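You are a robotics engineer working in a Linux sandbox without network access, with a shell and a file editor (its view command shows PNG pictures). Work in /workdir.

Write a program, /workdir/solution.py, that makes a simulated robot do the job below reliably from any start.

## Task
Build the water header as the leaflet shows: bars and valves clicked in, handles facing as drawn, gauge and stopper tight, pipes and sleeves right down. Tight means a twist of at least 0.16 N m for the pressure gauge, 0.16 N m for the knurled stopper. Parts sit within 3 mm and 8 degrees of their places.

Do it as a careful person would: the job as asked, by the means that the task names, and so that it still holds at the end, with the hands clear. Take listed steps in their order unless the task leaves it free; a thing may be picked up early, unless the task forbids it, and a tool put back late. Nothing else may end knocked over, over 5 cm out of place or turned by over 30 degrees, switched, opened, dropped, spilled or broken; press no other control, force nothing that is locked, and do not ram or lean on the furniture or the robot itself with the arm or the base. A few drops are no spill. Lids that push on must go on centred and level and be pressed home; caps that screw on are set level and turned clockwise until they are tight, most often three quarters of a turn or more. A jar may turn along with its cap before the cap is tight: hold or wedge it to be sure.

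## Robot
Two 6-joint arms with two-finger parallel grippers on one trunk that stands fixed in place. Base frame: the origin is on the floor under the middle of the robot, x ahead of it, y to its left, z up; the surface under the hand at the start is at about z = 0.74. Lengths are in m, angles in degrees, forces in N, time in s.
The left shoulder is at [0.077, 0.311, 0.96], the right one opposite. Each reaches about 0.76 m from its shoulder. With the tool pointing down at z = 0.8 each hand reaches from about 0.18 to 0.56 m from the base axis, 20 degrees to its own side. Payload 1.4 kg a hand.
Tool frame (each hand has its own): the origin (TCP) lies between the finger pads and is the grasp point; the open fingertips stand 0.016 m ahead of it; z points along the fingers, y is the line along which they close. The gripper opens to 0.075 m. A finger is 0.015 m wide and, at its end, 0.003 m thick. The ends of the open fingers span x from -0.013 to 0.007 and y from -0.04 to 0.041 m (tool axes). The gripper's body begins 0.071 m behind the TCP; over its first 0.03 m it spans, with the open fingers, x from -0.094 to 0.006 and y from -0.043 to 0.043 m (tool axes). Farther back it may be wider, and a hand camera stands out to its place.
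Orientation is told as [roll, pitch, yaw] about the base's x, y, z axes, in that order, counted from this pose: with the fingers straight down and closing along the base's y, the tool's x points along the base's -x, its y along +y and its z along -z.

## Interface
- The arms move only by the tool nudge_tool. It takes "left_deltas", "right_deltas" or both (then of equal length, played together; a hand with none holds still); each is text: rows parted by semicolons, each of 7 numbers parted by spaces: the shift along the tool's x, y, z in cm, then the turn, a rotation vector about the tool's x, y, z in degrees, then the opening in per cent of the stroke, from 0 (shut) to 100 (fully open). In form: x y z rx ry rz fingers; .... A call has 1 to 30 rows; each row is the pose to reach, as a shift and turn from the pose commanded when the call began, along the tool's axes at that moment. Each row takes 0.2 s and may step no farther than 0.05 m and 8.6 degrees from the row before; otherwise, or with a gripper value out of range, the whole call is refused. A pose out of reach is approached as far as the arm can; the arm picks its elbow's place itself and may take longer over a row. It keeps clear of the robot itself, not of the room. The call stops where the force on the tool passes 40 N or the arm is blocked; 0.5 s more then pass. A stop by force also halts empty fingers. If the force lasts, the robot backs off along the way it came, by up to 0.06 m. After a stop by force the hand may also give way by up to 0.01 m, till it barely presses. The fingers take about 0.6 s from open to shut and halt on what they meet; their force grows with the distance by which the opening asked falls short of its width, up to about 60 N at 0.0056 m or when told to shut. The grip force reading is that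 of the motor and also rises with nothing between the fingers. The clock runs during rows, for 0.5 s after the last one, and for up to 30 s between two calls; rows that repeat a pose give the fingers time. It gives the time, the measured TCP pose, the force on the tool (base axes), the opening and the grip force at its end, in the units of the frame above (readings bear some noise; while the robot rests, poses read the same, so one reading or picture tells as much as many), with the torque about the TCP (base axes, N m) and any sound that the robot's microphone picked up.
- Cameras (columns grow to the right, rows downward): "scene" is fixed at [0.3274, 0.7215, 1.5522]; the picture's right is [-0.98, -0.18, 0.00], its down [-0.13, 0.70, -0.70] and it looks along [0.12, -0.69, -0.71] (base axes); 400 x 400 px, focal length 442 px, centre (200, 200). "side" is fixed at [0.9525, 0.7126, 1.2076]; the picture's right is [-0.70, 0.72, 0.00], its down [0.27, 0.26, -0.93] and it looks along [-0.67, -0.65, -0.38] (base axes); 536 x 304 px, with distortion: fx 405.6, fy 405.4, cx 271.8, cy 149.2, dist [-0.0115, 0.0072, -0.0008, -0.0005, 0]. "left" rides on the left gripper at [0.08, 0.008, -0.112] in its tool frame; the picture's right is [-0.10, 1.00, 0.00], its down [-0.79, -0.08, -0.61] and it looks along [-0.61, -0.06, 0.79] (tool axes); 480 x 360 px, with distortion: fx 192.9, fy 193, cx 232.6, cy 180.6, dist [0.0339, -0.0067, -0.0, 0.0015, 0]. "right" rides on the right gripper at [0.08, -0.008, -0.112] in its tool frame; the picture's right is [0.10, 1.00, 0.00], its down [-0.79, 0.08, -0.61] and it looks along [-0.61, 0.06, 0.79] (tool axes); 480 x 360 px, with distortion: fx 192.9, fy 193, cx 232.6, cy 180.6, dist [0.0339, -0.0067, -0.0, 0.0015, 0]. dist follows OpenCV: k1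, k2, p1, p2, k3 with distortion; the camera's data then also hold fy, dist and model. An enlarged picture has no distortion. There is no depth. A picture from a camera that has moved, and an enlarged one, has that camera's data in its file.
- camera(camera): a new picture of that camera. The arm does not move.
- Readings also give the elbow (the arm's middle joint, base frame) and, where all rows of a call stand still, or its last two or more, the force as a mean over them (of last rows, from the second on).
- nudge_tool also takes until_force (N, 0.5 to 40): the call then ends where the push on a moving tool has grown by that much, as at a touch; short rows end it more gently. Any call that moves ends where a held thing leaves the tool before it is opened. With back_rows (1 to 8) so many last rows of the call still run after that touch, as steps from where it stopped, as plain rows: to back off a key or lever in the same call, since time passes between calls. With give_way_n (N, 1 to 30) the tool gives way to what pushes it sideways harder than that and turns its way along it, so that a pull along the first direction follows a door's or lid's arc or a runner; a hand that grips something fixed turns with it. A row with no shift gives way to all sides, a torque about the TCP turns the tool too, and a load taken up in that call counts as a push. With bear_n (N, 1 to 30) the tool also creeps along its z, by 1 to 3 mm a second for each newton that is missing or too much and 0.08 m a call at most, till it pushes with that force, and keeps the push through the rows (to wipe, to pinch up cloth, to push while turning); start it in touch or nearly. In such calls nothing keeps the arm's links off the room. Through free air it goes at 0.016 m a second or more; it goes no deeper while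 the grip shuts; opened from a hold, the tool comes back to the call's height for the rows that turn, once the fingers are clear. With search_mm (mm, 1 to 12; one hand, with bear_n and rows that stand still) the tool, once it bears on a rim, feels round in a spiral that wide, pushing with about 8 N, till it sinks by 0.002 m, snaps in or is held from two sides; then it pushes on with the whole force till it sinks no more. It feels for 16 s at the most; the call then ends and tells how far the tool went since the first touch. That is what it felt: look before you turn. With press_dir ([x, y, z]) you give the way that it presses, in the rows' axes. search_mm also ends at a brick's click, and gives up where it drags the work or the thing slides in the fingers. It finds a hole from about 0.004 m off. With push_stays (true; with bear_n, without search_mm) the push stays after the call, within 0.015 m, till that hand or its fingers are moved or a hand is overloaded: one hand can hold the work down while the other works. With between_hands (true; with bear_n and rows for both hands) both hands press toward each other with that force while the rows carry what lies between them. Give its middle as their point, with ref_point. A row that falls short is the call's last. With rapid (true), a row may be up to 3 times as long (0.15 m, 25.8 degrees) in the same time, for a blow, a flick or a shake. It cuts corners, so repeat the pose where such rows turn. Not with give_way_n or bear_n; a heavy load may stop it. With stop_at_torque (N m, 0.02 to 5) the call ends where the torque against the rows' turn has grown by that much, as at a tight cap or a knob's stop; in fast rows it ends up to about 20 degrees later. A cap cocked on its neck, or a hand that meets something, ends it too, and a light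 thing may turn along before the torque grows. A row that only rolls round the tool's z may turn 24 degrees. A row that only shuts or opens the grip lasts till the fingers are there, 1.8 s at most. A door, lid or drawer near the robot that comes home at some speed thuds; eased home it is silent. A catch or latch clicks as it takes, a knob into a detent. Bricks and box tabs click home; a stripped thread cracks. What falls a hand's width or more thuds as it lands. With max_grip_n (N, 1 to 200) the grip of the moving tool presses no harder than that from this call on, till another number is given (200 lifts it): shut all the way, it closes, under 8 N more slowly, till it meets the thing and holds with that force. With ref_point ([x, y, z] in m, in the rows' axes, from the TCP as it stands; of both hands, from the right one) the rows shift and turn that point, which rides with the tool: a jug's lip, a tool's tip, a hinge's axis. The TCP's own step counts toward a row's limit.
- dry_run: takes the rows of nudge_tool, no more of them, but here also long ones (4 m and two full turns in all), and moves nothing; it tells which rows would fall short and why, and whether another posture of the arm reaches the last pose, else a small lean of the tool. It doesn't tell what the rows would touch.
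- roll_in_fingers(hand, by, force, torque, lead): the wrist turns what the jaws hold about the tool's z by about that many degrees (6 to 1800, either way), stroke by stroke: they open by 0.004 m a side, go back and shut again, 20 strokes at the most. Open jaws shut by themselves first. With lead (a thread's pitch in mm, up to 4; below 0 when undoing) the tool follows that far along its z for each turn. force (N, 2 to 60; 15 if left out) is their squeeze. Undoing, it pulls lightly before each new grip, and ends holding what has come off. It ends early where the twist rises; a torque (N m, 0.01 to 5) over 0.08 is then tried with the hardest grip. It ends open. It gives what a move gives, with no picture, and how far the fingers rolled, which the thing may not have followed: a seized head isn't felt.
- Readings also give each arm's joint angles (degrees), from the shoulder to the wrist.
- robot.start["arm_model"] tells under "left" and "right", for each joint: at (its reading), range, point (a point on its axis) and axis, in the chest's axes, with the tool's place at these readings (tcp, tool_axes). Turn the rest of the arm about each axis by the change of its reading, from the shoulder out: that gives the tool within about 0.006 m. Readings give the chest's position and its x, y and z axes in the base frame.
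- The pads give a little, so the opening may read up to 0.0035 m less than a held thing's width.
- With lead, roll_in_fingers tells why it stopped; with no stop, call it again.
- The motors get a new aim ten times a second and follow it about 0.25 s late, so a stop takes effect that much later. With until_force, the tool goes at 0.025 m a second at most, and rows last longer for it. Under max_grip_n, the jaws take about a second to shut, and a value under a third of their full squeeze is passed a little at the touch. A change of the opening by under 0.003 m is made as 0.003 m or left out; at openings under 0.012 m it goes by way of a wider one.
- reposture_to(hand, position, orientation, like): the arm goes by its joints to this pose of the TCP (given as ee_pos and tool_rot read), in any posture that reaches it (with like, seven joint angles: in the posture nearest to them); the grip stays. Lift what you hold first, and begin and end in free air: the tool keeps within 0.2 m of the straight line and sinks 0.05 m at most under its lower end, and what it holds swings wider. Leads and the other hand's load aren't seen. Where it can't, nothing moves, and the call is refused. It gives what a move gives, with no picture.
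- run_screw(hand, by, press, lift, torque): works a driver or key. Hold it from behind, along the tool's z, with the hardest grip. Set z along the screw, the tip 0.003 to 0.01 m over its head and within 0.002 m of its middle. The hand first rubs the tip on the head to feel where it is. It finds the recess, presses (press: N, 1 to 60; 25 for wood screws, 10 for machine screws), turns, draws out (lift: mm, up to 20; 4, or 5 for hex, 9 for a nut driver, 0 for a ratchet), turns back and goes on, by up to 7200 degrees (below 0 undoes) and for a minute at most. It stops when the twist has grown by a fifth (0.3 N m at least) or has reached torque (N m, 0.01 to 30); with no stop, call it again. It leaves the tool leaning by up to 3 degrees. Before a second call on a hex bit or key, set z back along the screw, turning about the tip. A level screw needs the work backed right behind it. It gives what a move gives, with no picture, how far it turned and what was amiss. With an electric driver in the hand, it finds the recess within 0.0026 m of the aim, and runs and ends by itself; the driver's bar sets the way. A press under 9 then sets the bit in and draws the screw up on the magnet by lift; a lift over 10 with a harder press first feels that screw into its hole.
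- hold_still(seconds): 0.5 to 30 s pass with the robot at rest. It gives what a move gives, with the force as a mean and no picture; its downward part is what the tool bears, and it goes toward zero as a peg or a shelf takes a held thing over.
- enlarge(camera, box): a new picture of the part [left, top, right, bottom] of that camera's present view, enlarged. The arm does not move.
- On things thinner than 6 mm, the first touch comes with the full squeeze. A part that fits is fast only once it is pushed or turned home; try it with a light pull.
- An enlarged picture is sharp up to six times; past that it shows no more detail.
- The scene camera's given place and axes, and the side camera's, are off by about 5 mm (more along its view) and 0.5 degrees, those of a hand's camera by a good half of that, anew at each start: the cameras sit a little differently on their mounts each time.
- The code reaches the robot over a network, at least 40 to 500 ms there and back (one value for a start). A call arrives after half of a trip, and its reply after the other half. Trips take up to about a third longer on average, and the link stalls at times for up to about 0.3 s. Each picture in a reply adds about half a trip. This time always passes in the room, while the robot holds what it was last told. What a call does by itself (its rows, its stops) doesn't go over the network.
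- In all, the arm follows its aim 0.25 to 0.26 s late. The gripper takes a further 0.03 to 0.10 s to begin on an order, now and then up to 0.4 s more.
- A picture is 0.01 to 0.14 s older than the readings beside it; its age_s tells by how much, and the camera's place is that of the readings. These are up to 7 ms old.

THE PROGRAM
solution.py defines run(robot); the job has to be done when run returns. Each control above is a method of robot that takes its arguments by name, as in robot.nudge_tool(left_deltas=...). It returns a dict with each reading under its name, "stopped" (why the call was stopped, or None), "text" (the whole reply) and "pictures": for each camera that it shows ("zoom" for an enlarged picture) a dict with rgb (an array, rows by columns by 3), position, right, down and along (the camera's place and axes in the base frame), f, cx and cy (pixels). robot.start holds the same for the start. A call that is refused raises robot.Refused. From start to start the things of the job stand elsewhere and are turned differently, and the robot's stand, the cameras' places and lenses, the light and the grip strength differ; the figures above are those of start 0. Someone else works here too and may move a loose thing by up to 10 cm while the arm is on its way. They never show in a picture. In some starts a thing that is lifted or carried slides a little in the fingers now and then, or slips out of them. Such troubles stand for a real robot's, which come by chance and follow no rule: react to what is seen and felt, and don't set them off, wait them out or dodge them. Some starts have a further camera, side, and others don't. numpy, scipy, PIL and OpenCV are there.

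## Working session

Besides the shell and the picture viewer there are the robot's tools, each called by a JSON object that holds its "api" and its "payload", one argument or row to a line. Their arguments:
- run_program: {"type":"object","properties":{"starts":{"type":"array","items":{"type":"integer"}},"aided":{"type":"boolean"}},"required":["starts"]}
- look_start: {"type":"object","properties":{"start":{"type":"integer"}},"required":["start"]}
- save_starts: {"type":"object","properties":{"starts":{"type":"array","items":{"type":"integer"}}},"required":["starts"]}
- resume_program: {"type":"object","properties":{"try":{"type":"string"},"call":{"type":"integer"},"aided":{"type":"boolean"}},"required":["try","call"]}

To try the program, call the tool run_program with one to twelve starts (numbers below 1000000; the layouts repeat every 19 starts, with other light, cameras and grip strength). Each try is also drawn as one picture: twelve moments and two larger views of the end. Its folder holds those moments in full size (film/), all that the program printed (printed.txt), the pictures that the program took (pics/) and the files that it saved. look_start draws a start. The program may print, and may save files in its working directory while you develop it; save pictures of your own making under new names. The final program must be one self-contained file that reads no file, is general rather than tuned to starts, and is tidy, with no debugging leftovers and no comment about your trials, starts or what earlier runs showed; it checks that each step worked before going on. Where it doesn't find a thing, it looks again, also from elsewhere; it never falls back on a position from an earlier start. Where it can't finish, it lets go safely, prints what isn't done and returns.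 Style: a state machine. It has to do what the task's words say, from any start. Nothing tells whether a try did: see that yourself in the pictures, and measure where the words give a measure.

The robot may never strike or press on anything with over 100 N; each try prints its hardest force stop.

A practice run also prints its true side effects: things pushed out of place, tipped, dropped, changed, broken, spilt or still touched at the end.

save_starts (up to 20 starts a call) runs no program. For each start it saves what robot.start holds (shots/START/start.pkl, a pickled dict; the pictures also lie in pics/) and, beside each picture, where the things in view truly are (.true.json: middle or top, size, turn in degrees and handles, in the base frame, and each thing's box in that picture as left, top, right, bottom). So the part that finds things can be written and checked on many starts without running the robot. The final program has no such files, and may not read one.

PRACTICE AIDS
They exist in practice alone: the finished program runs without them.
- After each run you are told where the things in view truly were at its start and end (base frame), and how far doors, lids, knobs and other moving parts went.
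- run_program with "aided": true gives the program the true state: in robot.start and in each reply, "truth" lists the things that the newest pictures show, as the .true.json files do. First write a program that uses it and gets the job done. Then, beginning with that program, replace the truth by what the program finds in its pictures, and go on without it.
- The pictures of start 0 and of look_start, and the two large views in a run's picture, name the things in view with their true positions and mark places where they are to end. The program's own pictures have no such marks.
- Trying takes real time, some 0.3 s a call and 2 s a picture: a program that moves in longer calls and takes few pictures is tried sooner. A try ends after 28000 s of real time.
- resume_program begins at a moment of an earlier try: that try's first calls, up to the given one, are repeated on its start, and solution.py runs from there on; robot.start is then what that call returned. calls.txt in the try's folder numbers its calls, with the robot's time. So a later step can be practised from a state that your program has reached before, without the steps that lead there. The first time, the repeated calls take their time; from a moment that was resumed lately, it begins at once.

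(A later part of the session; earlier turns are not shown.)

```bash
cd /workdir; cat src/60_skills.py src/70_job.py
```

```text
# ---------------------------------------------------------------- handling parts

class Hands(Chart):
    """Takes parts, sets them down, and fits them into their seats."""

    HOVER = 11 * MM
    TIGHT = 0.22

    def track(self, arms, part, points, spreads, carriers=()):
        """Finds a part anew in enlarged pictures; it is sought farther afield if it or what it sits on doesn't show well."""
        views, frame, holders = [self.zoom(arm, points) for arm in arms], part.frame, [a for a in arms if a.held is part]
        for scale, searches in ((1, 1), (3, 2)):
            part.loosen(*np.multiply(spreads, scale))
            for carrier in carriers:
                carrier.loosen(*np.multiply((0.1, 0.02, 0.1, 0.02), scale ** 2))
            self.fit(views, searches, looseness=0.3 * scale)
            if min(body.support for body in (part, *carriers)) > 0.48:
                break
        if part.support < 0.3:
            part.frame = frame
            for arm in holders:
                arm.hold(part)
            raise Setback("the %s doesn't show where it should" % part.name)

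    def post(self, arm, point, through, eyes=(), span=(0.17, 0.36), ghosts=()):
        """Has a hand's camera look at a point, from another side than some eyes."""
        frame = self.viewpoint(arm, point, through, eyes, span, ghosts)
        if frame is None:
            raise Setback("the %s hand finds no place to look from" % arm.hand)
        self.travel(arm, frame)
        return self.look(arm, 2)

    def inspect(self, part):
        """Looks at a doubtful part from close by, and finds anew what lies there."""
        arm, point, views, eyes = self.arms[int(part.middle[1] < 0)], part.middle, [], []
        self.park(self.other(arm))
        self.things.remove(part)
        self.things.append(Body("unknown", UNKNOWN, pose(point)))
        for _ in range(3):
            with suppress(Setback):
                views.append(self.post(arm, point, self.things[-1:], eyes, (0.15, 0.26)))
                views.append(self.zoom(arm, self.things[-1].surround(25 * MM)))
                eyes.append(arm.eye)
        self.things.pop()
        known = len(self.things)
        self.find_parts(views, point[:2] + [[-0.05], [0.05]])
        for body in self.things[known:]:
            body.inspected = True
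        self.views += views

    # ---- taking and leaving

    def check_hold(self, move):
        if move.arm.width < move.width - 6 * MM:
            move.arm.let_go()
            raise Setback("the %s has slipped from the hand" % move.part.name)

    def approach(self, move):
        """Brings the open fingers round a part."""
        arm, part = move.arm, move.part
        part.put(move.start)
        self.grip(arm, move.opening)
        self.travel(arm, part.frame @ move.grip @ pose(-BACK_OFF * Z))
        for body in self.things:
            if body.name == "tray":
                body.loosen(2, 0.01, 0.01, 0.7)
        lean = 0.7 if part.frame[2, 2] > 0.99 else 2
        part.loosen(3, 0.7, lean, 3)
        self.look(arm, 2)
        self.track([arm], part, part.surround(12 * MM), (1, 0.3, lean / 2, 1))
        if norm(difference(part.frame, move.start)[:3]) > 15 * MM:
            raise Setback("the %s has moved" % part.name)
        self.glide(arm, part.frame @ move.grip, step=8 * MM, free=False)
        self.track([arm], part, part.surround(12 * MM), (0.5, 0.2, 0.3, 0.5))
        self.steer(arm, pose(), part.frame @ move.grip, np.array([0.7, 0.7, 1, 0.01, 0.01, 0.01]), 1.2 * MM)

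    def clasp(self, move, squeeze):
        """Shuts the fingers on a part, which centres it between the pads."""
        arm, part = move.arm, move.part
        self.grip(arm, 0, squeeze)
        self.command(arm, [arm.sent])
        if abs(arm.width + 1.5 * MM - move.width) > 3.5 * MM:
            self.release(move)
            raise Setback("the fingers didn't close on the %s as they should" % part.name)
        offset = difference(inverse(part.frame @ move.grip) @ arm.frame, pose())
        part.put(arm.frame @ inverse(move.grip @ twist_pose(offset * [1, 0, 1, 0, 1, 0])))
        arm.hold(part)
        part.cov = doubt(0.7, 0.7, 1, 1)

    def lift(self, move):
        arm, part = move.arm, move.part
        arm.weight = KINDS[part.name].weight
        self.glide(arm, shifted(arm.frame, 14 * MM * Z), shifted(arm.frame, LIFT * Z), step=8 * MM)
        self.check_hold(move)
        self.track([arm], part, part.surround(12 * MM), (1, 1, 1.5, 1.5))

    def unclasp(self, move):
        move.arm.let_go()
        self.relax(move.arm)
        self.grip(move.arm, move.opening)

    def release(self, move):
        self.unclasp(move)
        self.glide(move.arm, move.arm.frame @ pose(-BACK_OFF * Z))

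    def carry_to(self, move, frame):
        """Brings a held part to a frame, and sees how it lies in the fingers there."""
        arm, part = move.arm, move.part
        self.travel(arm, frame @ arm.grasp)
        self.check_hold(move)
        part.loosen(1, 1, 1.5, 1.5)
        self.look(arm)
        self.track([arm], part, part.surround(12 * MM), (0.7, 0.7, 1, 1))

    def lower(self, move, frame):
        """Lowers a held part onto the bench at a frame, and leaves it there."""
        arm = move.arm
        self.glide(arm, shifted(frame, 8 * MM * Z) @ arm.grasp)
        arm.weight = 0
        self.glide(arm, shifted(frame, -5 * MM * Z) @ arm.grasp, step=4 * MM, free=False)
        self.release(move)

    def set_down(self, move):
        part = move.part
        self.carry_to(move, shifted(move.end, LIFT * Z))
        self.lower(move, move.end)
        part.put(shifted(move.stand, (part.frame - move.end)[:3, 3] * [1, 1, 0]))
        part.cov = doubt(4, 0.3, 0.5 if move.stand[2, 2] > 0.9 else 3, 4)
        self.look(move.arm, 2)
        self.track([move.arm], part, part.surround(20 * MM), (1, 0.1, 0.2, 1))
        part.inspected = True

    # ---- seats

    @staticmethod
    def scope(seat, part):
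        """The points that a picture should hold while a part goes into its seat."""
        if part.shape.size > 0.05:
            return part.surround(10 * MM)
        return np.vstack([carry(seat.sunk(0), 0.025 * np.vstack([np.eye(3), -np.eye(3)])), part.middle])

    def post_watcher(self, move, seat):
        """Has the free hand's camera look at a seat from the side."""
        arm, part = move.arm, move.part
        ghosts = arm.ghosts(seat.target(part, min(seat.fitting.depth, 0.02)) @ arm.grasp)
        self.post(self.other(arm), seat.sunk(0)[:3, 3], (part, seat.carrier), [arm.eye], ghosts=ghosts)
        self.watch(seat, part, (1, 1, 1, 1))

    def watch(self, seat, part, spreads=(0.3, 0.3, 0.3, 0.2)):
        self.track(self.arms, part, self.scope(seat, part), spreads, [seat.carrier])

    def hover(self, arm, seat):
        """Glides down to where the shoulder alone should take a held part into the mouth of its seat."""
        q = arm.model.joints(seat.target(arm.held, 0) @ arm.grasp)
        q[1] += self.HOVER / arm.levers(q, inverse(arm.grasp)[:3, 3])[1, 2]
        if seat.depth(arm.held) > -0.02:
            self.glide(arm, shifted(arm.frame, (seat.depth(arm.held) + 0.03) * Z), step=7 * MM)
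        self.glide(arm, arm.model.frame(q), step=6 * MM)
        self.watch(seat, arm.held, (0.7, 0.7, 1, 0.5))

    def line_up(self, arm, seat):
        """Steers a held part until lowering the shoulder will take it into the mouth of its seat."""
        part, fitting = arm.held, seat.fitting
        for _ in range(7):
            if norm(arm.miss(inverse(arm.grasp), seat.target(part, 0), True)[0][:2]) > 7 * MM:
                self.hover(arm, seat)
            if self.steer(arm, inverse(arm.grasp), seat.target(part, 0), np.r_[1, 1, 1, fitting.levers], fitting.play, True):
                return
            self.watch(seat, part)

    def sink(self, arm, seat):
        """Lowers a held part by the shoulder until it is in the mouth of its seat or on the rim."""
        for _ in range(3):
            self.swing(arm, max(arm.miss(inverse(arm.grasp), seat.target(arm.held, 8 * MM), True)[2], 1.7 * DEG))
            if seat.depth(arm.held) > -1.5 * MM:
                break
        self.watch(seat, arm.held, (0.5, 1, 1, 0.5))

    def enter(self, move, seat):
        """Takes a held part into the mouth of its seat."""
        arm, part, fitting = move.arm, move.part, seat.fitting
        seat.carrier.loosen(0.4, 0.3, 0.7, 0.2)
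        self.carry_to(move, seat.sunk(-0.03) @ spun(seat.spin(move.end)))
        self.post_watcher(move, seat)
        for attempt in range(9):
            arm.weight = KINDS[part.name].weight
            if attempt % 3 == 0 or seat.depth(part) > 3 * MM:
                self.hover(arm, seat)
            self.line_up(arm, seat)
            self.sink(arm, seat)
            if fitting.pushes and not seat.entered(part) and seat.aside(part) < fitting.play + 0.7 * MM:
                self.push(arm, seat, 8 * MM, fitting.pushes[min(attempt, 1)])
            if seat.entered(part):
                return
            self.check_hold(move)
        raise Setback("the %s doesn't go into its seat" % part.name)

    def push(self, arm, seat, depth, force):
        """Pushes a held part toward a depth in its seat; a bar is kept against the tall end of its clips."""
        arm.weight = 0
        self.shove(arm, seat.target(arm.held, depth) @ arm.grasp, force, seat.home[:3, 1] if seat.fitting is CLIP else None)
        self.watch(seat, arm.held, (0.7, 2, 1, 0.5))

    def press_home(self, move, seat):
        """Pushes harder and harder until a part is home; tells whether it was heard to click."""
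        for force in seat.fitting.pushes:
            self.push(move.arm, seat, seat.fitting.depth, force)
            if (self.clicked or seat.fast) and seat.filled:
                break
        return self.clicked or seat.fitting is BARB

    def slide_on(self, move, seat):
        """Takes a loose ring well onto its pipe, from where it slides down by itself."""
        arm, part = move.arm, move.part
        self.glide(arm, shifted(arm.frame, -max(15 * MM - seat.depth(part), 4 * MM) * Z), step=4 * MM, free=False)
        return True

    def sweep(self, move, seat):
        """The least and the most spin about a seat's axis that the hand can reach from where it is."""
        arm, angles = move.arm, np.arange(-20, 21) * 6 * DEG
        frames = turned(self.centred(move, seat), np.outer(angles, seat.home[:3, 2]), seat.home[:3, 3])
        room = clearances(arm, frames, move.opening, self.obstacles(arm, [move.part]), margin=SAG)
        free = slack(arm.model.joints(frames))
        blocked = np.nonzero((free < min(12 * DEG, free[20])) | (room < min(6 * MM, room[20] - MM)))[0]
        ends = np.max(blocked[blocked < 20] + 1, initial=0), np.min(blocked[blocked > 20] - 1, initial=40)
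        return angles[list(ends)] + self.hand_spin(move, seat, arm.frame)

    def centred(self, move, seat):
        """The frame in which the hand, at its present spin, rightly grips a part that is nearly down."""
        return seat.sunk(seat.fitting.depth - 1.5 * MM) @ spun(self.hand_spin(move, seat, move.arm.frame)) @ move.grip

    def circle_to(self, move, seat, spin, frame, force):
        """Takes the hand round a seat's axis to a spin, as if it began at a frame, and pushes down on the way."""
        arm = move.arm
        angle = spin - self.hand_spin(move, seat, frame)
        angles = np.linspace(0, angle, int(abs(angle) / (6.5 * DEG)) + 2)[1:]
        path = arm.model.joints(turned(frame, np.outer(angles, seat.home[:3, 2]), seat.home[:3, 3]))
        aims = arm.aims(path) + arm.strain(path, -force * Z, np.zeros(3))
        self.strive(arm, np.vstack([aims, aims[-1]]))
        if self.stopped:
            raise Setback("the hand was stopped while it turned the %s" % move.part.name)

    @staticmethod
    def hand_spin(move, seat, frame):
        """The spin of a hand's frame about a seat, counted near to the one at which the move ends."""
        planned = seat.spin(move.end)
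        return planned + wrap(seat.spin(frame @ inverse(move.grip)) - planned)

    def stroke(self, move, seat, start, end, squeeze):
        """Goes open to one spin, shuts with a force if there is one and turns to another; gives the twist felt there."""
        arm = move.arm
        self.circle_to(move, seat, start, self.centred(move, seat), 0)
        if squeeze:
            self.steer(arm, pose(), self.centred(move, seat), np.array([1, 1, 0.8, 0.01, 0.01, 0.01]), 2.8 * MM, taps=3)
            self.grip(arm, 0, squeeze)
            if arm.width < move.width - 6 * MM:
                raise Setback("the %s is no longer between the fingers" % move.part.name)
        self.circle_to(move, seat, end, self.centred(move, seat), 3 * bool(squeeze))
        twist = arm.torque[2]
        if squeeze:
            self.unclasp(move)
        return twist

    def screw_home(self, move, seat):
        """Turns a part in with a grip that slips once it is down, and then with harder ones until it is tight."""
        arm, part = move.arm, move.part
        self.park(self.other(arm))
        low, high = self.sweep(move, seat)
        if high - low < 25 * DEG:
            raise Setback("there is no room to turn the %s" % part.name)
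        gentle = squeeze = 0.38 / move.width
        self.grip(arm, 0, 1.5 * gentle)
        self.circle_to(move, seat, low, arm.frame, 3)
        self.unclasp(move)
        part.frame, near = seat.target(part, seat.fitting.depth - 1.5 * MM), min(low + 36 * DEG, high)
        free, tight = [self.stroke(move, seat, near, low, 0) + 0.035] * 2, 0
        for count in range(int(5.5 * 2 * np.pi / (high - low)) + 10):
            if count % 4 == 0:
                part.cov = doubt(0.3, 1.5, 0.5, 1)
                self.fit([self.zoom(arm, part.surround(35 * MM))])
            twist = self.stroke(move, seat, high if squeeze == gentle else near, low, squeeze)
            excess = twist - np.median(free)
            tight = tight + 1 if excess > self.TIGHT else 0
            if tight == 2:
                return True
            free += [twist] * bool(excess < 0.07)
            squeeze = gentle if excess < 0.07 else min(squeeze * (1.05 if tight else 1.35), 2.6 * gentle)
        return False

    def examine(self, seat):
        """Finds how a part that has been let go sits, from new sides if need be; tells whether it is in its seat."""
        part, home = seat.part, seat.fitting.depth
        depths = [home] + [max(seat.depth(part), 0)] * bool(seat.depth(part) < home - 2 * MM)
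        guesses = [seat.sunk(depth) @ spun(seat.spin(part.frame)) for depth in depths]
        points = carry(np.array(guesses), part.shape.hull).reshape(-1, 3)
        for attempt in range(4):
            if attempt:
                arm = self.arms[attempt % 2]
                self.post(arm, carry(guesses[0], part.shape.middle), (part, seat.carrier), [self.other(arm).eye])
            views, found = [self.zoom(arm, np.vstack([points + 12 * MM, points - 12 * MM])) for arm in self.arms], []
            for guess in guesses:
                part.frame, part.cov = guess, doubt(0.5, 1.5, 1.2, 3)
                self.fit(views, 2)
                found.append((part.support * (part.seen > 0.06), part.frame, part.cov))
            support, part.frame, part.cov = max(found, key=lambda finding: finding[0])
            if support > 0.45:
                return seat.entered(part)
        return False
# ---------------------------------------------------------------- the job

State = Enum("State", "CALIBRATE SURVEY CHOOSE INSPECT PICK SET_DOWN ENTER FASTEN CHECK RECOVER REVIEW FINISH DONE")

# Poses of the left hand (x, y, z, azimuth, tilt) from which its camera sees all of its side; the right hand mirrors them.
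SURVEY = np.array([(0.40, 0.10, 1.00, -15, 10), (0.27, 0.13, 1.00, -25, 2), (0.52, 0.12, 0.98, -20, 25),
                   (0.42, 0.30, 1.00, 0, 10), (0.40, 0.42, 0.97, -60, 25), (0.27, 0.36, 1.00, 0, 2),
                   (0.42, 0.17, 0.97, 50, 25), (0.43, 0.44, 1.00, 8, 10), (0.54, 0.36, 0.98, 5, 25)])


class Job(Hands):
    """The state machine: each state is a method that gives the next state."""

    MOST_SETBACKS, MOST_FAILURES = 30, 8

    def __init__(self, robot):
        super().__init__(robot)
        self.state, self.seats, self.seat, self.move, self.suspect = State.CALIBRATE, [], None, None, None
        self.shunned, self.surveys, self.reviews, self.setbacks = [], 0, 0, 0

    def step(self):
        try:
            self.state = getattr(self, "on_" + self.state.name.lower())()
        except (Setback, self.robot.Refused) as setback:
            print("setback:", setback)
            self.note_failure()
            self.state = State.RECOVER if self.setbacks < self.MOST_SETBACKS else State.FINISH

    def note_failure(self):
        """Counts a failure against the seat, and shuns the pose of the hand at which it came about."""
        self.setbacks += 1
        if self.seat and self.state is not State.RECOVER:
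            self.seat.failures += 1
        if self.state in (State.PICK, State.SET_DOWN, State.ENTER, State.FASTEN):
            frame = self.move.start if self.state is State.PICK else self.move.end
            self.shunned.append((self.move.arm, frame @ self.move.grip))

    @property
    def loose(self):
        seated = [seat.part for seat in self.seats]
        return [body for body in self.things if body.name in KINDS and body not in seated]

    @staticmethod
    def doubtful(part):
        """Whether a small part needs a closer look, as it is lying or showed poorly."""
        return part.shape.size < 0.05 and not part.inspected and (part.frame[2, 2] < 0.9 or part.quality < 0.2)

    def visit(self, arm, stop):
        """Takes a picture from a pose of the survey, if the hand can get there."""
        x, y, z, azimuth, tilt = stop
        side = np.sign(SHOULDER[arm.hand][1])
        frame = leaning(np.array([x, side * y, z]), side * azimuth * DEG, tilt * DEG)
        if slack(arm.model.joints(frame)) < DEG or clearances(arm, frame[None], arm.opening, self.obstacles(arm))[0] < 0.02:
            return []
        self.travel(arm, frame)
        return [self.snap(arm)]

    def plan(self, seat):
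        """The cheapest first move for a seat; None if no part can be brought there."""
        if seat.part:
            return Planner(self, seat.part, self.shunned).regrip(seat)
        moves = []
        for part in sorted(self.loose, key=lambda part: (part.frame[2, 2] < 0.9, -part.quality)):
            if part.name == seat.name and not any(move.cost < 5 for move in moves):
                moves += filter(None, [Planner(self, part, self.shunned).move(seat)])
        return min(moves, key=lambda move: move.cost, default=None)

    def vacate(self, seat):
        """Forgets the part in a seat, with all that it carried."""
        seat.part, seat.done, seat.fast = None, False, False
        for other in self.seats:
            if other.base is seat:
                self.vacate(other)

    # ---- the states

    def on_calibrate(self):
        """Finds where the cameras sit on the hands, the colour of the light, and the board."""
        firsts = []
        for arm in self.arms:
            views = self.visit(arm, SURVEY[5]) + self.visit(arm, SURVEY[1]) + self.visit(arm, SURVEY[0])
            fingers = []
            for opening in (0.035, STROKE):
                self.grip(arm, opening)
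                fingers.append(self.snap(arm, [130, 100, 340, 258]))
            self.calibrate_camera(arm, fingers)
            self.learn_tint(arm, views)
            firsts.append(views[-1])
            self.park(arm)
        with self.recalling(firsts):
            self.find_board(firsts)
        self.seats = leaflet(self.board)
        return State.SURVEY

    def on_survey(self):
        """Charts all loose things anew."""
        stops = SURVEY + bool(self.surveys) * RNG.uniform(-1, 1, SURVEY.shape) * [0.03, 0.04, 0.02, 15, 2]
        self.surveys, tours = self.surveys + 1, []
        self.park_both()
        for arm in self.arms:
            self.grip(arm, STROKE)
            tours.append([view for stop in stops for view in self.visit(arm, stop)])
            self.park(arm)
        views = [view for pair in zip_longest(*tours) for view in pair if view]
        loose = self.loose
        self.things = [body for body in self.things if body not in loose and body.name not in ("tray", "leaflet")]
        self.review(views[:14], 2)
        self.find_furniture(views)
        self.review(views, 2)
        self.find_parts(views + self.views, self.region())
        return State.CHOOSE

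    def on_choose(self):
        """Chooses the next seat in the leaflet's order, a part for it, and the part's first move."""
        waiting = [seat for seat in self.seats if not seat.done and seat.ready and seat.failures < self.MOST_FAILURES]
        if not waiting:
            return State.REVIEW
        waiting = [seat for seat in waiting if seat.stage == waiting[0].stage]
        strays = [part for part in self.loose if part.shape.size < 0.05
                  and within(carry(inverse(self.board.frame), part.middle), BOARD_SPAN)]
        options = chain(((None, Planner(self, part, self.shunned).move(None)) for part in strays),
                        ((seat, self.plan(seat)) for seat in waiting))
        self.seat, self.move = next((option for option in options if option[1]), (None, None))
        parts = [self.move.part] if self.move else [part for part in self.loose if part.name == waiting[0].name]
        self.suspect = next(filter(self.doubtful, parts), None)
        if self.suspect:
            return State.INSPECT
        if self.move:
            return State.PICK
        waiting[0].failures += 2
        return State.SURVEY

    def on_inspect(self):
        self.inspect(self.suspect)
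        return State.CHOOSE

    def on_pick(self):
        move, seat = self.move, self.seat
        self.park(self.other(move.arm))
        self.views = []
        self.approach(move)
        self.clasp(move, KINDS[move.part.name].squeeze)
        self.clicked = False
        if seat and seat.part:
            self.post_watcher(move, seat)
            return State.FASTEN
        self.lift(move)
        return State.ENTER if move.stand is None else State.SET_DOWN

    def on_set_down(self):
        self.set_down(self.move)
        return State.CHOOSE

    def on_enter(self):
        self.enter(self.move, self.seat)
        self.seat.part = self.move.part
        self.seat.part.inspected = True
        return State.FASTEN

    def on_fasten(self):
        fasten = {THREAD: self.screw_home, SLIDE: self.slide_on}.get(self.seat.fitting, self.press_home)
        self.seat.fast |= fasten(self.move, self.seat)
        self.release(self.move)
        return State.CHECK

    def on_check(self):
        seat, self.move = self.seat, None
        if not self.examine(seat):
            self.vacate(seat)
            raise Setback("the %s isn't in its seat" % seat.name)
        seat.done = seat.fast and seat.filled
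        seat.failures += not seat.done
        return State.CHOOSE

    def on_recover(self):
        """Empties the hands: a part that is in its seat stays there, any other is put on the bench."""
        move, seat = self.move, self.seat
        seated = bool(move and seat and seat.part)
        if move and move.arm.held:
            self.command(move.arm, [move.arm.sent] * 3)
            with suppress(Setback):
                self.check_hold(move)
        if move and move.arm.held and not seated:
            with suppress(Setback):
                self.park(self.other(move.arm))
            move = Planner(self, move.part, []).retreat(move)
            self.travel(move.arm, shifted(move.end, LIFT * Z) @ move.arm.grasp)
            self.lower(move, move.end)
        elif move and (move.arm.held or seated):
            self.release(move)
        self.move = None
        if seated:
            return State.CHECK
        return State.SURVEY if self.seats else State.CALIBRATE

    def on_review(self):
        """Looks the whole header over; a seat that seems amiss is checked from close by."""
        self.reviews += 1
        taken = [seat for seat in self.seats if seat.done]
        if self.reviews > 3 or not taken:
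            return State.FINISH
        parts, middle = [seat.part for seat in taken], carry(self.board.frame, 0.09 * Z)
        self.park_both()
        for arm in self.arms:
            self.post(arm, middle, parts, [self.other(arm).eye], (0.25, 0.36))
        for part in parts:
            part.loosen(0.5, 0.7, 0.7, 1.5 * (part.shape.size < 0.05))
        self.fit([self.zoom(arm, [part.middle for part in parts]) for arm in self.arms])
        for self.seat in taken:
            if not self.seat.filled or (self.seat.part.seen > 0.05 and self.seat.part.support < 0.3):
                return State.CHECK
        return State.FINISH

    def on_finish(self):
        """Lets go of anything still held where it rests, takes the hands away, and tells what isn't done."""
        for arm in self.arms:
            with suppress(Setback, self.robot.Refused):
                if arm.held:
                    self.glide(arm, shifted(arm.frame, (BENCH_Z - arm.held.middle[2]) * Z), step=5 * MM, until_force=12)
                    self.release(self.move)
                self.park(arm)
        undone = [seat.name for seat in self.seats if not seat.done] if self.seats else ["everything"]
        print("not done: " + ", ".join(undone) if undone else "the header is built")
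        return State.DONE


def run(robot):
    job = Job(robot)
    while job.state is not State.DONE:
        job.step()
```

```bash
cd /workdir; cat debug.py; cat exp/r2.py exp/r3.py; cat exp/t_mount.py; cat S TR M T; cat dev.py
```

```text
# ---- development only
import pickle, time, os, traceback
np.set_printoptions(precision=2,suppress=True,linewidth=200)
class DBG: calls=0; t0=time.time(); fits=0; simt=0; pics=True; truth=None; file=None
def log(*a):
    if DBG.file is None: DBG.file=open('log.txt','a')
    print('[%d %.0fs r%.0f]'%(DBG.calls,DBG.simt,time.time()-DBG.t0),*a,file=DBG.file,flush=True)
def fmt(d): return '%s mm %s deg'%((d[:3]/MM).round(1),(d[3:]/DEG).round(1))
def desc(T):
    z=T[:3,2]; return 'at %s az %.0f tilt %.0f'%((T[:3,3]/MM).round(1),np.arctan2(z[1],z[0])/DEG,np.arccos(np.clip(-z[2],-1,1))/DEG)
class Proxy:
    def __init__(s,r): s.r=r; s.start=r.start; s.Refused=r.Refused; DBG.truth=r.start.get('truth'); s.last=r.start
    def __getattr__(s,n):
        f=getattr(s.r,n)
        def g(**k):
            DBG.calls+=1
            r=f(**k); DBG.simt=r.get('time_s',DBG.simt)
            if 'truth' in r: DBG.truth=r['truth']
            if n not in('camera','enlarge'):
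                s.last=r; h=k.get('hand') or ('left' if 'left_deltas' in k else 'right')
                extra=[l for l in r['text'].split('\n') if l and not l.startswith(('left_','right_','chest','time_s','truth','stops so far')) and 'joints allow' not in l]
                o={a:b for a,b in k.items() if 'deltas' not in a and a not in('position','orientation','hand','like')}
                if set(o)-{'max_grip_n'} or (extra and n!='reposture_to') or DBG.verbose: log('   call',n,h,o,'F',r[h+'_ft_force'],'w',r[h+'_gripper_width'],'|',' / '.join(extra)[:500])
            return r
        return g
DBG.verbose=False
def overlay(view,outline,k=1,text=''):
    im=cv2.resize(np.clip(view.rgb[...,::-1],0,255).astype('u1'),None,fx=k,fy=k,interpolation=cv2.INTER_CUBIC)
    for p,s in zip((outline.pixels+.5)*k-.5,getattr(outline,'share',np.ones(len(outline.points)))):
        cv2.circle(im,(int(p[0]*16),int(p[1]*16)),10,(0,255,0) if s>.4 else (255,0,255),-1,cv2.LINE_AA,4)
    cv2.putText(im,text,(3,12),0,.42,(255,255,0)); return im
_fit=Cell.fit
def _dfit(self,views,*a,**k):
    T=[x.frame for x in self.arms]; t=time.time(); f=_fit(self,views,*a,**k); out=[]
    for i,(view,o) in enumerate(zip(views,f.outlines)):
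        if DBG.pics:
            os.makedirs('fit',exist_ok=True); cv2.imwrite('fit/%04d_%d.jpg'%(DBG.calls,i),overlay(view,o,1,''))
        out.append('%.2f/%d'%((o.share*o.length).sum()/(o.length.sum()+1e-9),len(o.points)))
    if DBG.fitlog: log('   fit',*[x.hand[0]+' '+fmt(difference(x.frame,t0))+(' held %.2f'%x.held.support if x.held else '') for x,t0 in zip(self.arms,T) if x.palm in f.slots],'sup',*out,'%.1fs'%(time.time()-t))
    return f
Cell.fit=_dfit
def _named():
    out={}
    for n,v in list(globals().items()):
        if isinstance(v,(Shape,type,Fitting)) and not n.startswith('_'): out[n]=v
        elif isinstance(v,dict) and n.isupper(): out.update({(n,k):x for k,x in v.items() if isinstance(x,Shape) and not isinstance(k,Shape)})
        elif isinstance(v,list) and n.isupper(): out.update({(n,k):x for k,x in enumerate(v) if isinstance(x,Shape)})
    out.update({('State',s.name):s for s in State})
    return out
def checkpoint(obj,name):
    ids={id(v):k for k,v in _named().items()}
    class P(pickle.Pickler):
        def reducer_override(s,o):
            if isinstance(o,View): return View.__new__,(View,),{k:v for k,v in o.__dict__.items() if k not in('rgb','blurred','hidden') or (o in obj.views and k!='blurred')}|{'blurred':{}}
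            return NotImplemented
        def persistent_id(s,o): return 'robot' if isinstance(o,Proxy) else ids.get(id(o))
    os.makedirs('ck',exist_ok=True)
    P(open('ck/%04d_%s.pkl'%(DBG.calls,name),'wb')).dump((obj,DBG.calls))
def restore(f,robot=None):
    names=_named()
    class U(pickle.Unpickler):
        def persistent_load(s,k): return robot if k=='robot' else names[k]
    obj,DBG.calls=U(open(f,'rb')).load(); return obj
_strive=Cell.strive
def _dstrive(self,arm,aims,**k):
    q=arm.q; lag=arm.lag.copy(); dr=arm.droop(q); import sys; who=sys._getframe(1).f_code.co_name; _strive(self,arm,aims,**k)
    with open('trace.pkl','ab') as f: pickle.dump(dict(n=DBG.calls,who=who,hand=arm.hand,aims=np.array(aims),q0=q,q1=arm.q,lag=lag,stick=arm.sticking.copy(),droop=dr,F=arm.force,T=arm.torque,stop=self.stopped,held=arm.held and arm.held.name,text=[l for l in self.text.split('\n') if l and not l.startswith(('left_','right_','chest','truth','stops so far'))]),f)
Cell.strive=_dstrive
_tap=Cell.tap
def _dtap(self,arm,step):
    q=arm.q; _tap(self,arm,step)
    if DBG.taps: log('     tap',step/DEG,'got',(arm.q-q)/DEG)
Cell.tap=_dtap
DBG.taps=False; DBG.fitlog=False; DBG.stop=None; DBG.resume=None; DBG.hook=None
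def where(b): return '%s(%s t%.0f)'%(b.name,' '.join('%.0f'%x for x in b.middle/MM),angle_between(b.frame[:3,2],Z)/DEG)
def rel(seat,part):
    d=difference(inverse(seat.sunk(0))@part.frame,inverse(seat.sunk(0))@seat.target(part,0))
    return 'xy %.1f %.1f depth %.1f rot %.1f %.1f %.1f'%(d[0]/MM,d[1]/MM,-d[2]/MM,*d[3:]/DEG)
def wrap_(cls,name,after):
    f=getattr(cls,name)
    def g(self,*a,**k):
        r=f(self,*a,**k); after(self,r,*a,**k); return r
    setattr(cls,name,g)
_track=Hands.track
def _dtrack(self,arms,part,*rest):
    F=part.frame; G=part.holder is not None and [a for a in self.arms if a.held][0].grasp
    try: return _track(self,arms,part,*rest)
    finally:
        a=[a for a in self.arms if a.held is part]
        if len(arms)==1 or not getattr(self,'seat',None): log('  track',part.name,'sup %.2f seen %.0f'%(part.support,part.seen/MM),('in hand '+fmt(difference(inverse(a[0].grasp),inverse(self.move.grip)))) if a else fmt(difference(part.frame,F)))
        else:
            land=''
            if a and self.seat.depth(part)<-.002: e=a[0].miss(inverse(a[0].grasp),self.seat.target(part,0),True)[0]; land='land %.2f %.2f'%(-e[0]/MM,-e[1]/MM)
            log('  watch sup %.2f/%.2f'%(part.support,self.seat.carrier.support),rel(self.seat,part),land)
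Hands.track=_dtrack
wrap_(Hands,'clasp',lambda s,r,m,q:log('  clasp width %.1f want %.1f'%(m.arm.width/MM,m.width/MM)))
wrap_(Hands,'approach',lambda s,r,m:log('  approach off',fmt(difference(m.arm.frame,m.part.frame@m.grip)),'part moved',fmt(difference(m.part.frame,m.start))))
wrap_(Cell,'shove',lambda s,r,a,f,F,*x:log('  shove',F,'stop',s.stopped))
wrap_(Cell,'swing',lambda s,r,a,x:log('  swing %.1f'%(x/DEG),'F',a.force))
wrap_(Chart,'find_parts',lambda s,r,*a:log('  parts',' '.join(where(b)+'%.0f'%(100*b.quality) for b in s.loose),'MISSING',s.missing()))
wrap_(Hands,'stroke',lambda s,r,m,seat,a,b,q:log('  stroke %.0f deg grip %.0f twist %.2f'%((a-b)/DEG,q,r)))
wrap_(Hands,'examine',lambda s,r,seat:log('  examine',r,seat.name,'sup %.2f seen %.0f'%(seat.part.support,seat.part.seen/MM),rel(seat,seat.part),'filled',seat.filled))
_nf=Job.note_failure
def _dnf(self):
    import sys; log('*** SETBACK',sys.exc_info()[1]); _nf(self)
Job.note_failure=_dnf
_step=Job.step
def _dstep(self):
    s=self.state
    if s.name in('SURVEY','CHOOSE','ENTER','FASTEN','CHECK','RECOVER','INSPECT','REVIEW','SET_DOWN'): checkpoint(self,s.name)
    if s.name=='PICK':
        m=self.move; log('PICK',where(m.part),m.arm.hand,'cost %.1f w%.0f'%(m.cost,m.width/MM),desc(m.start@m.grip),'->',desc(m.end@m.grip),'seat' if m.stand is None else 'bench')
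    elif s.name=='INSPECT': log('INSPECT',where(self.suspect),'q %.2f'%self.suspect.quality)
    else: log(s.name)
    _step(self)
Job.step=_dstep
def run(robot):
    robot=Proxy(robot)
    job=restore(DBG.resume,robot) if DBG.resume else Job(robot)
    try:
        if DBG.hook and DBG.hook(job): return
        while job.state is not State.DONE and not (DBG.stop and DBG.stop(job)): job.step()
        checkpoint(job,'END')
    except Exception: log(traceback.format_exc()); raise
    finally: log('END done',[s.name for s in job.seats if s.done].__len__(),'of 19')
DBG.stop=lambda j: j.setbacks>=4 or time.time()-DBG.t0>4200
START=int(os.getcwd().split('start')[-1])
DBG.stop=lambda j: j.setbacks>=4 or time.time()-DBG.t0>3300
_leaflet=leaflet
def leaflet(board): return [s for s in _leaflet(board) if s.stage!=2 or START in(40,93)]
exec(open('/workdir/dev.py').read()); with_debug()
ims=[]
for run in sys.argv[1:]:
    j=restore(sorted(glob.glob('/workdir/runs/%s/ck/*SURVEY.pkl'%run))[0]); P=pics_by_call(run)
    zs=[n for n in P if 'zoom' in P[n]][:4]
    for a,ns in zip(j.arms,(zs[:2],zs[2:])):
        print(run,a.hand,fmt(difference(inverse(CAMERA[a.hand])@a.camera,pose())))
        if run.endswith('40'):
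          for n,w in zip(ns,(.035,.075)):
            p=load_pic(P[n]); p['rgb']=np.ascontiguousarray(p['rgb']); v=View(p); v.frame=a.camera; v.mount=a.palm; v.adapt(a.tint)
            B=[Body("finger", FINGERS[side], pose(side * w / 2 * Y)) for side in (-1, 1)]+[Body('palm',PALM,pose())]
            ims.append(np.ascontiguousarray(draw(v,B,1.5)[::-1,::-1]))
sheet(ims,2)
#!/usr/bin/env python
"""S run [from [to]] : compact log. env V=1 shows watches"""
import sys,glob,re,os
V=int(os.environ.get('V',0)); a=int(sys.argv[2]) if len(sys.argv)>2 else 0; b=int(sys.argv[3]) if len(sys.argv)>3 else 1e9
for f in sorted(glob.glob('/workdir/runs/%s*/log.txt'%sys.argv[1])):
    out=['== '+f.split('/')[-2]]; w=0
    for l in open(f):
        m=re.match(r'\[(\d+) (\d+)s r(\d+)\] (.*)',l)
        if not m: out.append(l.rstrip()[:160]); continue
        n,t,r,s=int(m[1]),m[2],m[3],m[4].strip()
        if not a<=n<=b: continue
        k=s.split()[0]
        def add(x): out[-1]+=' '+x
        def num(x): return re.sub(r'(?<![\d])0\.','.',x).replace('-.0 ','0 ')
        if k=='PICK':
            p=re.match(r'PICK (.*?)\((.*?)\) (.)\w+ cost (\S+) (w\d+) at .*? az (\S+) tilt (\S+) -> .*? az (\S+) tilt (\S+) (\w+)',s)
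            out.append('%d %ss %s(%s) %s c%s %s %s/%s>%s/%s%s:'%(n,t,*p.groups()[:9],'' if p[10]=='seat' else ' BENCH'))
        elif k in('CHOOSE','ENTER','SET_DOWN','CHECK','CALIBRATE'): 
            if V and k in('ENTER','CHECK'): add('%s@%d'%(k[0],n))
        elif k=='FASTEN': add('|F@%d'%n)
        elif k=='watch':
            p=re.match(r'watch sup (\S+) xy (\S+) (\S+) depth (\S+) rot (\S+) (\S+) (\S+)(?: land (\S+) (\S+))?',s); w+=1
            if V>1: out.append(num('  %d s%s (%s %s d%s r%s %s %s)'%(n,*p.groups()[:7])+(' L%s %s'%p.groups()[7:] if p[8] else '')))
            elif V: add(num('L(%s %s)'%p.groups()[7:] if p[8] else '(%s %s d%s)'%p.groups()[1:4]))
            elif after: add(num('(%s %s d%s)'%p.groups()[1:4]))
            else: add('.')
        elif k=='track':
            if V>1: out.append('  %d '%n+num(re.sub(r' +',' ',s)))
            elif V or float(re.search(r'sup (\S+)',s)[1])<.45: add('t'+num(re.search(r'sup (\S+)',s)[1]))
        elif k=='swing': add('v' if float(s.split()[1])>0 else '^')
        elif k=='shove': add('P'+s.split()[1]+('!' if 'None' not in s else ''))
        elif k=='stroke': add(num('%s:%s'%(s.split()[4],s.split()[6])))
        elif k=='call':
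            x=s.split('|')[1]
            for key,short in(('heard: ',None),('blocked','BLK'),('out of reach','OOR'),('passed','FORCE')):
                if key in x: add(short or re.search(r'heard: ([^/]*)',x)[1].strip().upper())
            if 'reposture' not in s and not re.search('heard|blocked|out of reach',x): add('{%d %s}'%(n,x[:110]))
        elif k in('approach','clasp'):
            if V>1: out.append('  %d '%n+num(re.sub(r' +',' ',s)))
        elif k=='parts': out.append('  parts '+(s[6:] if V else ' '.join(x for x in re.findall(r'\w[\w ]*\(.*?\)\d+',s[6:]) if int(x.split(')')[1])<25 or ' t0)' not in x)+' '+s[s.index('MISSING'):]))
        elif k=='examine': add(num('EX '+re.sub(r'examine (\w)\w+ .*?sup (\S+) seen (\S+) xy (.*) depth (.*) rot (.*) filled (\w).*',r'\1 s\2/\3 (\4 d\5 r\6) \7',s)))
        else: out.append('%d %ss r%s %s'%(n,t,r,s[:150]))
        after=k in('swing','shove') and not s.startswith('swing -')
    print('\n'.join(out))
#!/usr/bin/env python
"""TR run from to [who]"""
import pickle,sys,glob,numpy as np
np.set_printoptions(precision=1,suppress=True,linewidth=200,floatmode='fixed')
def load(run):
    f=open(glob.glob('/workdir/runs/%s*/trace.pkl'%run)[0],'rb'); out=[]
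    while True:
        try: out.append(pickle.load(f))
        except EOFError: return out
D=np.pi/180
def s(v,p=1): return ' '.join('%*.*f'%(p+3,p,x) if abs(x)>=.5*10**-p else ' '*(p+2)+'.' for x in v/D)
if __name__=='__main__':
  for r in load(sys.argv[1]):
    if int(sys.argv[2])<=r['n']<=int(sys.argv[3]) and (len(sys.argv)<5 or r['who'] in sys.argv[4]):
        print(r['n'],r['hand'][0],r['who'][:5].ljust(5),'pk',s(r['aims'][0]-r['q0']) if r['who'] in('tap',) else ' '*29,'|mv',s(r['q1']-r['q0'],2),'|lag',s(r['aims'][-1]-r['q1']-r['droop']),*[t[:60] for t in r['text'] if 'time_s' not in t])
#!/usr/bin/env python3
"""M cols scale files... -> tmp/m.png (hand pictures turned upright)"""
import sys,cv2,numpy as np
cols,k=int(sys.argv[1]),float(sys.argv[2]); ims=[]
for f in sys.argv[3:]:
    im=cv2.imread(f)
    if im.shape[:2]==(360,480) or 'zoom' in f or 'fit/' in f: im=im[::-1,::-1]
    im=cv2.resize(im,None,fx=k,fy=k,interpolation=cv2.INTER_AREA if k<1 else cv2.INTER_CUBIC); cv2.putText(im,f.split('/')[-1],(3,12),0,.4,(255,255,0)); ims.append(im)
h=max(i.shape[0] for i in ims); w=max(i.shape[1] for i in ims); M=np.zeros((-(-len(ims)//cols)*h,cols*w,3),'u1')
for n,i in enumerate(ims): r,c=divmod(n,cols); M[r*h:r*h+i.shape[0],c*w:c*w+i.shape[1]]=i
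cv2.imwrite('/workdir/tmp/m.png',M)
#!/bin/bash
# T script args... : runs the script on two cores, splitting the args
export OMP_NUM_THREADS=1 OPENBLAS_NUM_THREADS=1 OPENCV_FOR_THREADS_NUM=1
s=$1; shift; A=(); B=(); i=0
for x in ${@:-$(seq 0 18)}; do if ((i%2)); then B+=($x); else A+=($x); fi; i=$((i+1)); done
(python $s ${A[@]} 2>&1 > /workdir/tmp/o1.txt) & (python $s ${B[@]} 2>&1 > /workdir/tmp/o2.txt); wait
cat /workdir/tmp/o1.txt /workdir/tmp/o2.txt | sort -s -n -k1,1
"""dev helpers: exec(open('/workdir/dev.py').read())"""
import glob, json, pickle, os, time, sys
for _f in sorted(glob.glob('/workdir/src/*.py')): exec(compile(open(_f).read(),_f,'exec'))
np.set_printoptions(precision=2,suppress=True,linewidth=170)
def load_pic(f):
    c=json.load(open(f[:-4]+'.json')); c['rgb']=cv2.imread(f)[...,::-1]; return c
def draw(view,bodies,k=1,outline=None,text=''):
    im=cv2.resize(np.clip(view.rgb[...,::-1],0,255).astype('u1'),None,fx=k,fy=k,interpolation=cv2.INTER_CUBIC)
    o=outline or Outline(view,Scene(bodies),np.ones(len(bodies),bool))
    sh=getattr(o,'share',np.ones(len(o.points)))
    for p,s in zip((o.pixels+.5)*k-.5,sh):
        cv2.circle(im,(int(p[0]*16),int(p[1]*16)),10,(0,255,0) if s>.4 else (255,0,255),-1,cv2.LINE_AA,4)
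    cv2.putText(im,text,(3,12),0,.42,(255,255,0))
    return im
def sheet(ims,cols,out='/workdir/tmp/m.png'):
    h=max(i.shape[0] for i in ims); w=max(i.shape[1] for i in ims); M=np.zeros((-(-len(ims)//cols)*h,cols*w,3),'u1')
    for k,i in enumerate(ims): r,c=divmod(k,cols); M[r*h:r*h+i.shape[0],c*w:c*w+i.shape[1]]=i
    cv2.imwrite(out,M)
def load_sv(n):
    start,rec=pickle.load(open('/workdir/data/sv/%d.pkl'%n,'rb'))
    for r in rec: r[2]['rgb']=cv2.imdecode(r[2]['rgb'],1)
    return start,rec
class Replay:
    def __init__(s,start): s.start=start; s.pic=None
    def camera(s,camera): return {'pictures':{camera:s.pic}}
def q_of(a,p): return joint_angles(a.hand,pose(p['position'],nearest_turn(np.c_[p['right'],p['down'],p['along']]))@inverse(CAMERA[a.hand]))
def replay(n,cls=None):
    start,rec=load_sv(n); c=(cls or Cell)(Replay(start)); V={'fingers':[],'survey':[],'leaflet':[],'leafzoom':[]}; q0=[a.q for a in c.arms]
    for a in c.arms: a.take(a.model.joints(leaning(np.array([.27,SHOULDER[a.hand][1]*1.47,1.0]),SHOULDER[a.hand][1]*1.4,0))); a.parked=a.q
    for tag,h,p,w,_ in rec:
        a=c.arms[h=='right']; c.robot.pic=p; a.width=w; a.take(q_of(a,p)); V[tag].append(c.snap(a)); a.take(a.parked)
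        if tag=='fingers' and len(V[tag])%2==0: c.calibrate_camera(a,V[tag][-2:])
    return c,V
def yawed(x,y,z,a): return pose([x,y,z],turn(Z*a*DEG))
def shape_of(n):
    col=RED if('red' in n or 'hot' in n) else BLUE
    return PIPES[col] if 'pipe' in n else SLEEVE if 'sleeve' in n else BARS[col] if 'bar' in n else VALVES[col]
TRUTH=pickle.load(open('/workdir/data/truth.pkl','rb'))
def crops(views,things,body,k=4,n=6,size=160):
    out=[]
    for v in sorted(views,key=lambda v:-v.still().sight(body))[:n]:
        v=v.still(); p,d=v.project(body.middle); r=1.25*body.shape.size*v.f/d+3; s=size/(2*r)
        M=np.array([[s,0,size/2-s*p[0]],[0,s,size/2-s*p[1]]]); im=cv2.warpAffine(np.clip(v.rgb[...,::-1],0,255).astype('u1'),M,(size,size),flags=cv2.INTER_CUBIC)
        B=things+([] if body in things else [body]); o=Outline(v,Scene(B),np.array([b is body for b in B])); o.measure(np.zeros(len(o.points))); sh=o.match(np.zeros(len(o.points)),1.3*o.step+.15*MM*o.scale)[1]
        for q,x in zip(o.pixels@M[:,:2].T+M[:,2],sh): cv2.circle(im,(int(q[0]*16),int(q[1]*16)),12,(0,255,0) if x>.4 else (255,0,255),-1,cv2.LINE_AA,4)
        out.append(np.ascontiguousarray(im[::-1,::-1]))
    while len(out)<n: out.append(np.zeros((size,size,3),'u1'))
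    cv2.putText(out[0],'%s %.2f'%(body.name,body.support),(2,10),0,.38,(255,255,255))
    return out
def with_debug():
    g=globals(); exec(compile(open('/workdir/debug.py').read(),'debug.py','exec'),g); DBG.pics=False; g['log']=print
def pics_of(run): return sorted(glob.glob('/workdir/runs/%s/pics/*.png'%run),key=lambda f:int(os.path.basename(f).split('_')[0]))
def view_of(c,f):
    p=load_pic(f); p['rgb']=np.ascontiguousarray(p['rgb'])
    a=min(c.arms,key=lambda a:norm(SHOULDER[a.hand]-p['position'])) if 'hand' not in p else c.arms[p['hand']=='right']
    c.robot=Replay({}); c.robot.pic=p; a.take(q_of(a,p)); return c.snap(a)
def tune(make,params,cases,steps=(.8,.4,.2)):
    """cases: list of (views, others, frame, cov); coordinate search on the support"""
    params=dict(params)
    def score(p):
        sh=make(**p); tot=[]
        for V,others,F,cov in cases:
            b=Body('x',sh,F,cov); f=Fit(V,others+[b],[b]).run(0,2 if cov is not None else 0)
            if cov is None: f.observe(f.cov,0); f.settle(0*f.moved,(1.3,))
            tot.append(sum((o.length*o.match(np.zeros(len(o.points)),.8*o.step+.1*MM*o.scale)[1]).sum() for o in f.outlines)/b.seen)
        return np.mean(tot)
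    best=score(params)
    for st in steps:
        for k in params:
            for sg in (1,-1):
                while True:
                    p=dict(params); p[k]=round(p[k]+sg*st,2); s=score(p)
                    if s>best: best,params=s,p
                    else: break
        print(round(best,3),params,flush=True)
    return params
def pics_by_call(run):
    calls=[int(l.split()[0]) for l in open('/workdir/runs/%s/calls.txt'%run) if l.split()[-1] in('camera','enlarge')]
    fs=[f for f in pics_of(run) if not os.path.basename(f).startswith('000_')]
    assert len(fs)==len(calls),(len(fs),len(calls))
    return dict(zip(calls,fs))
```

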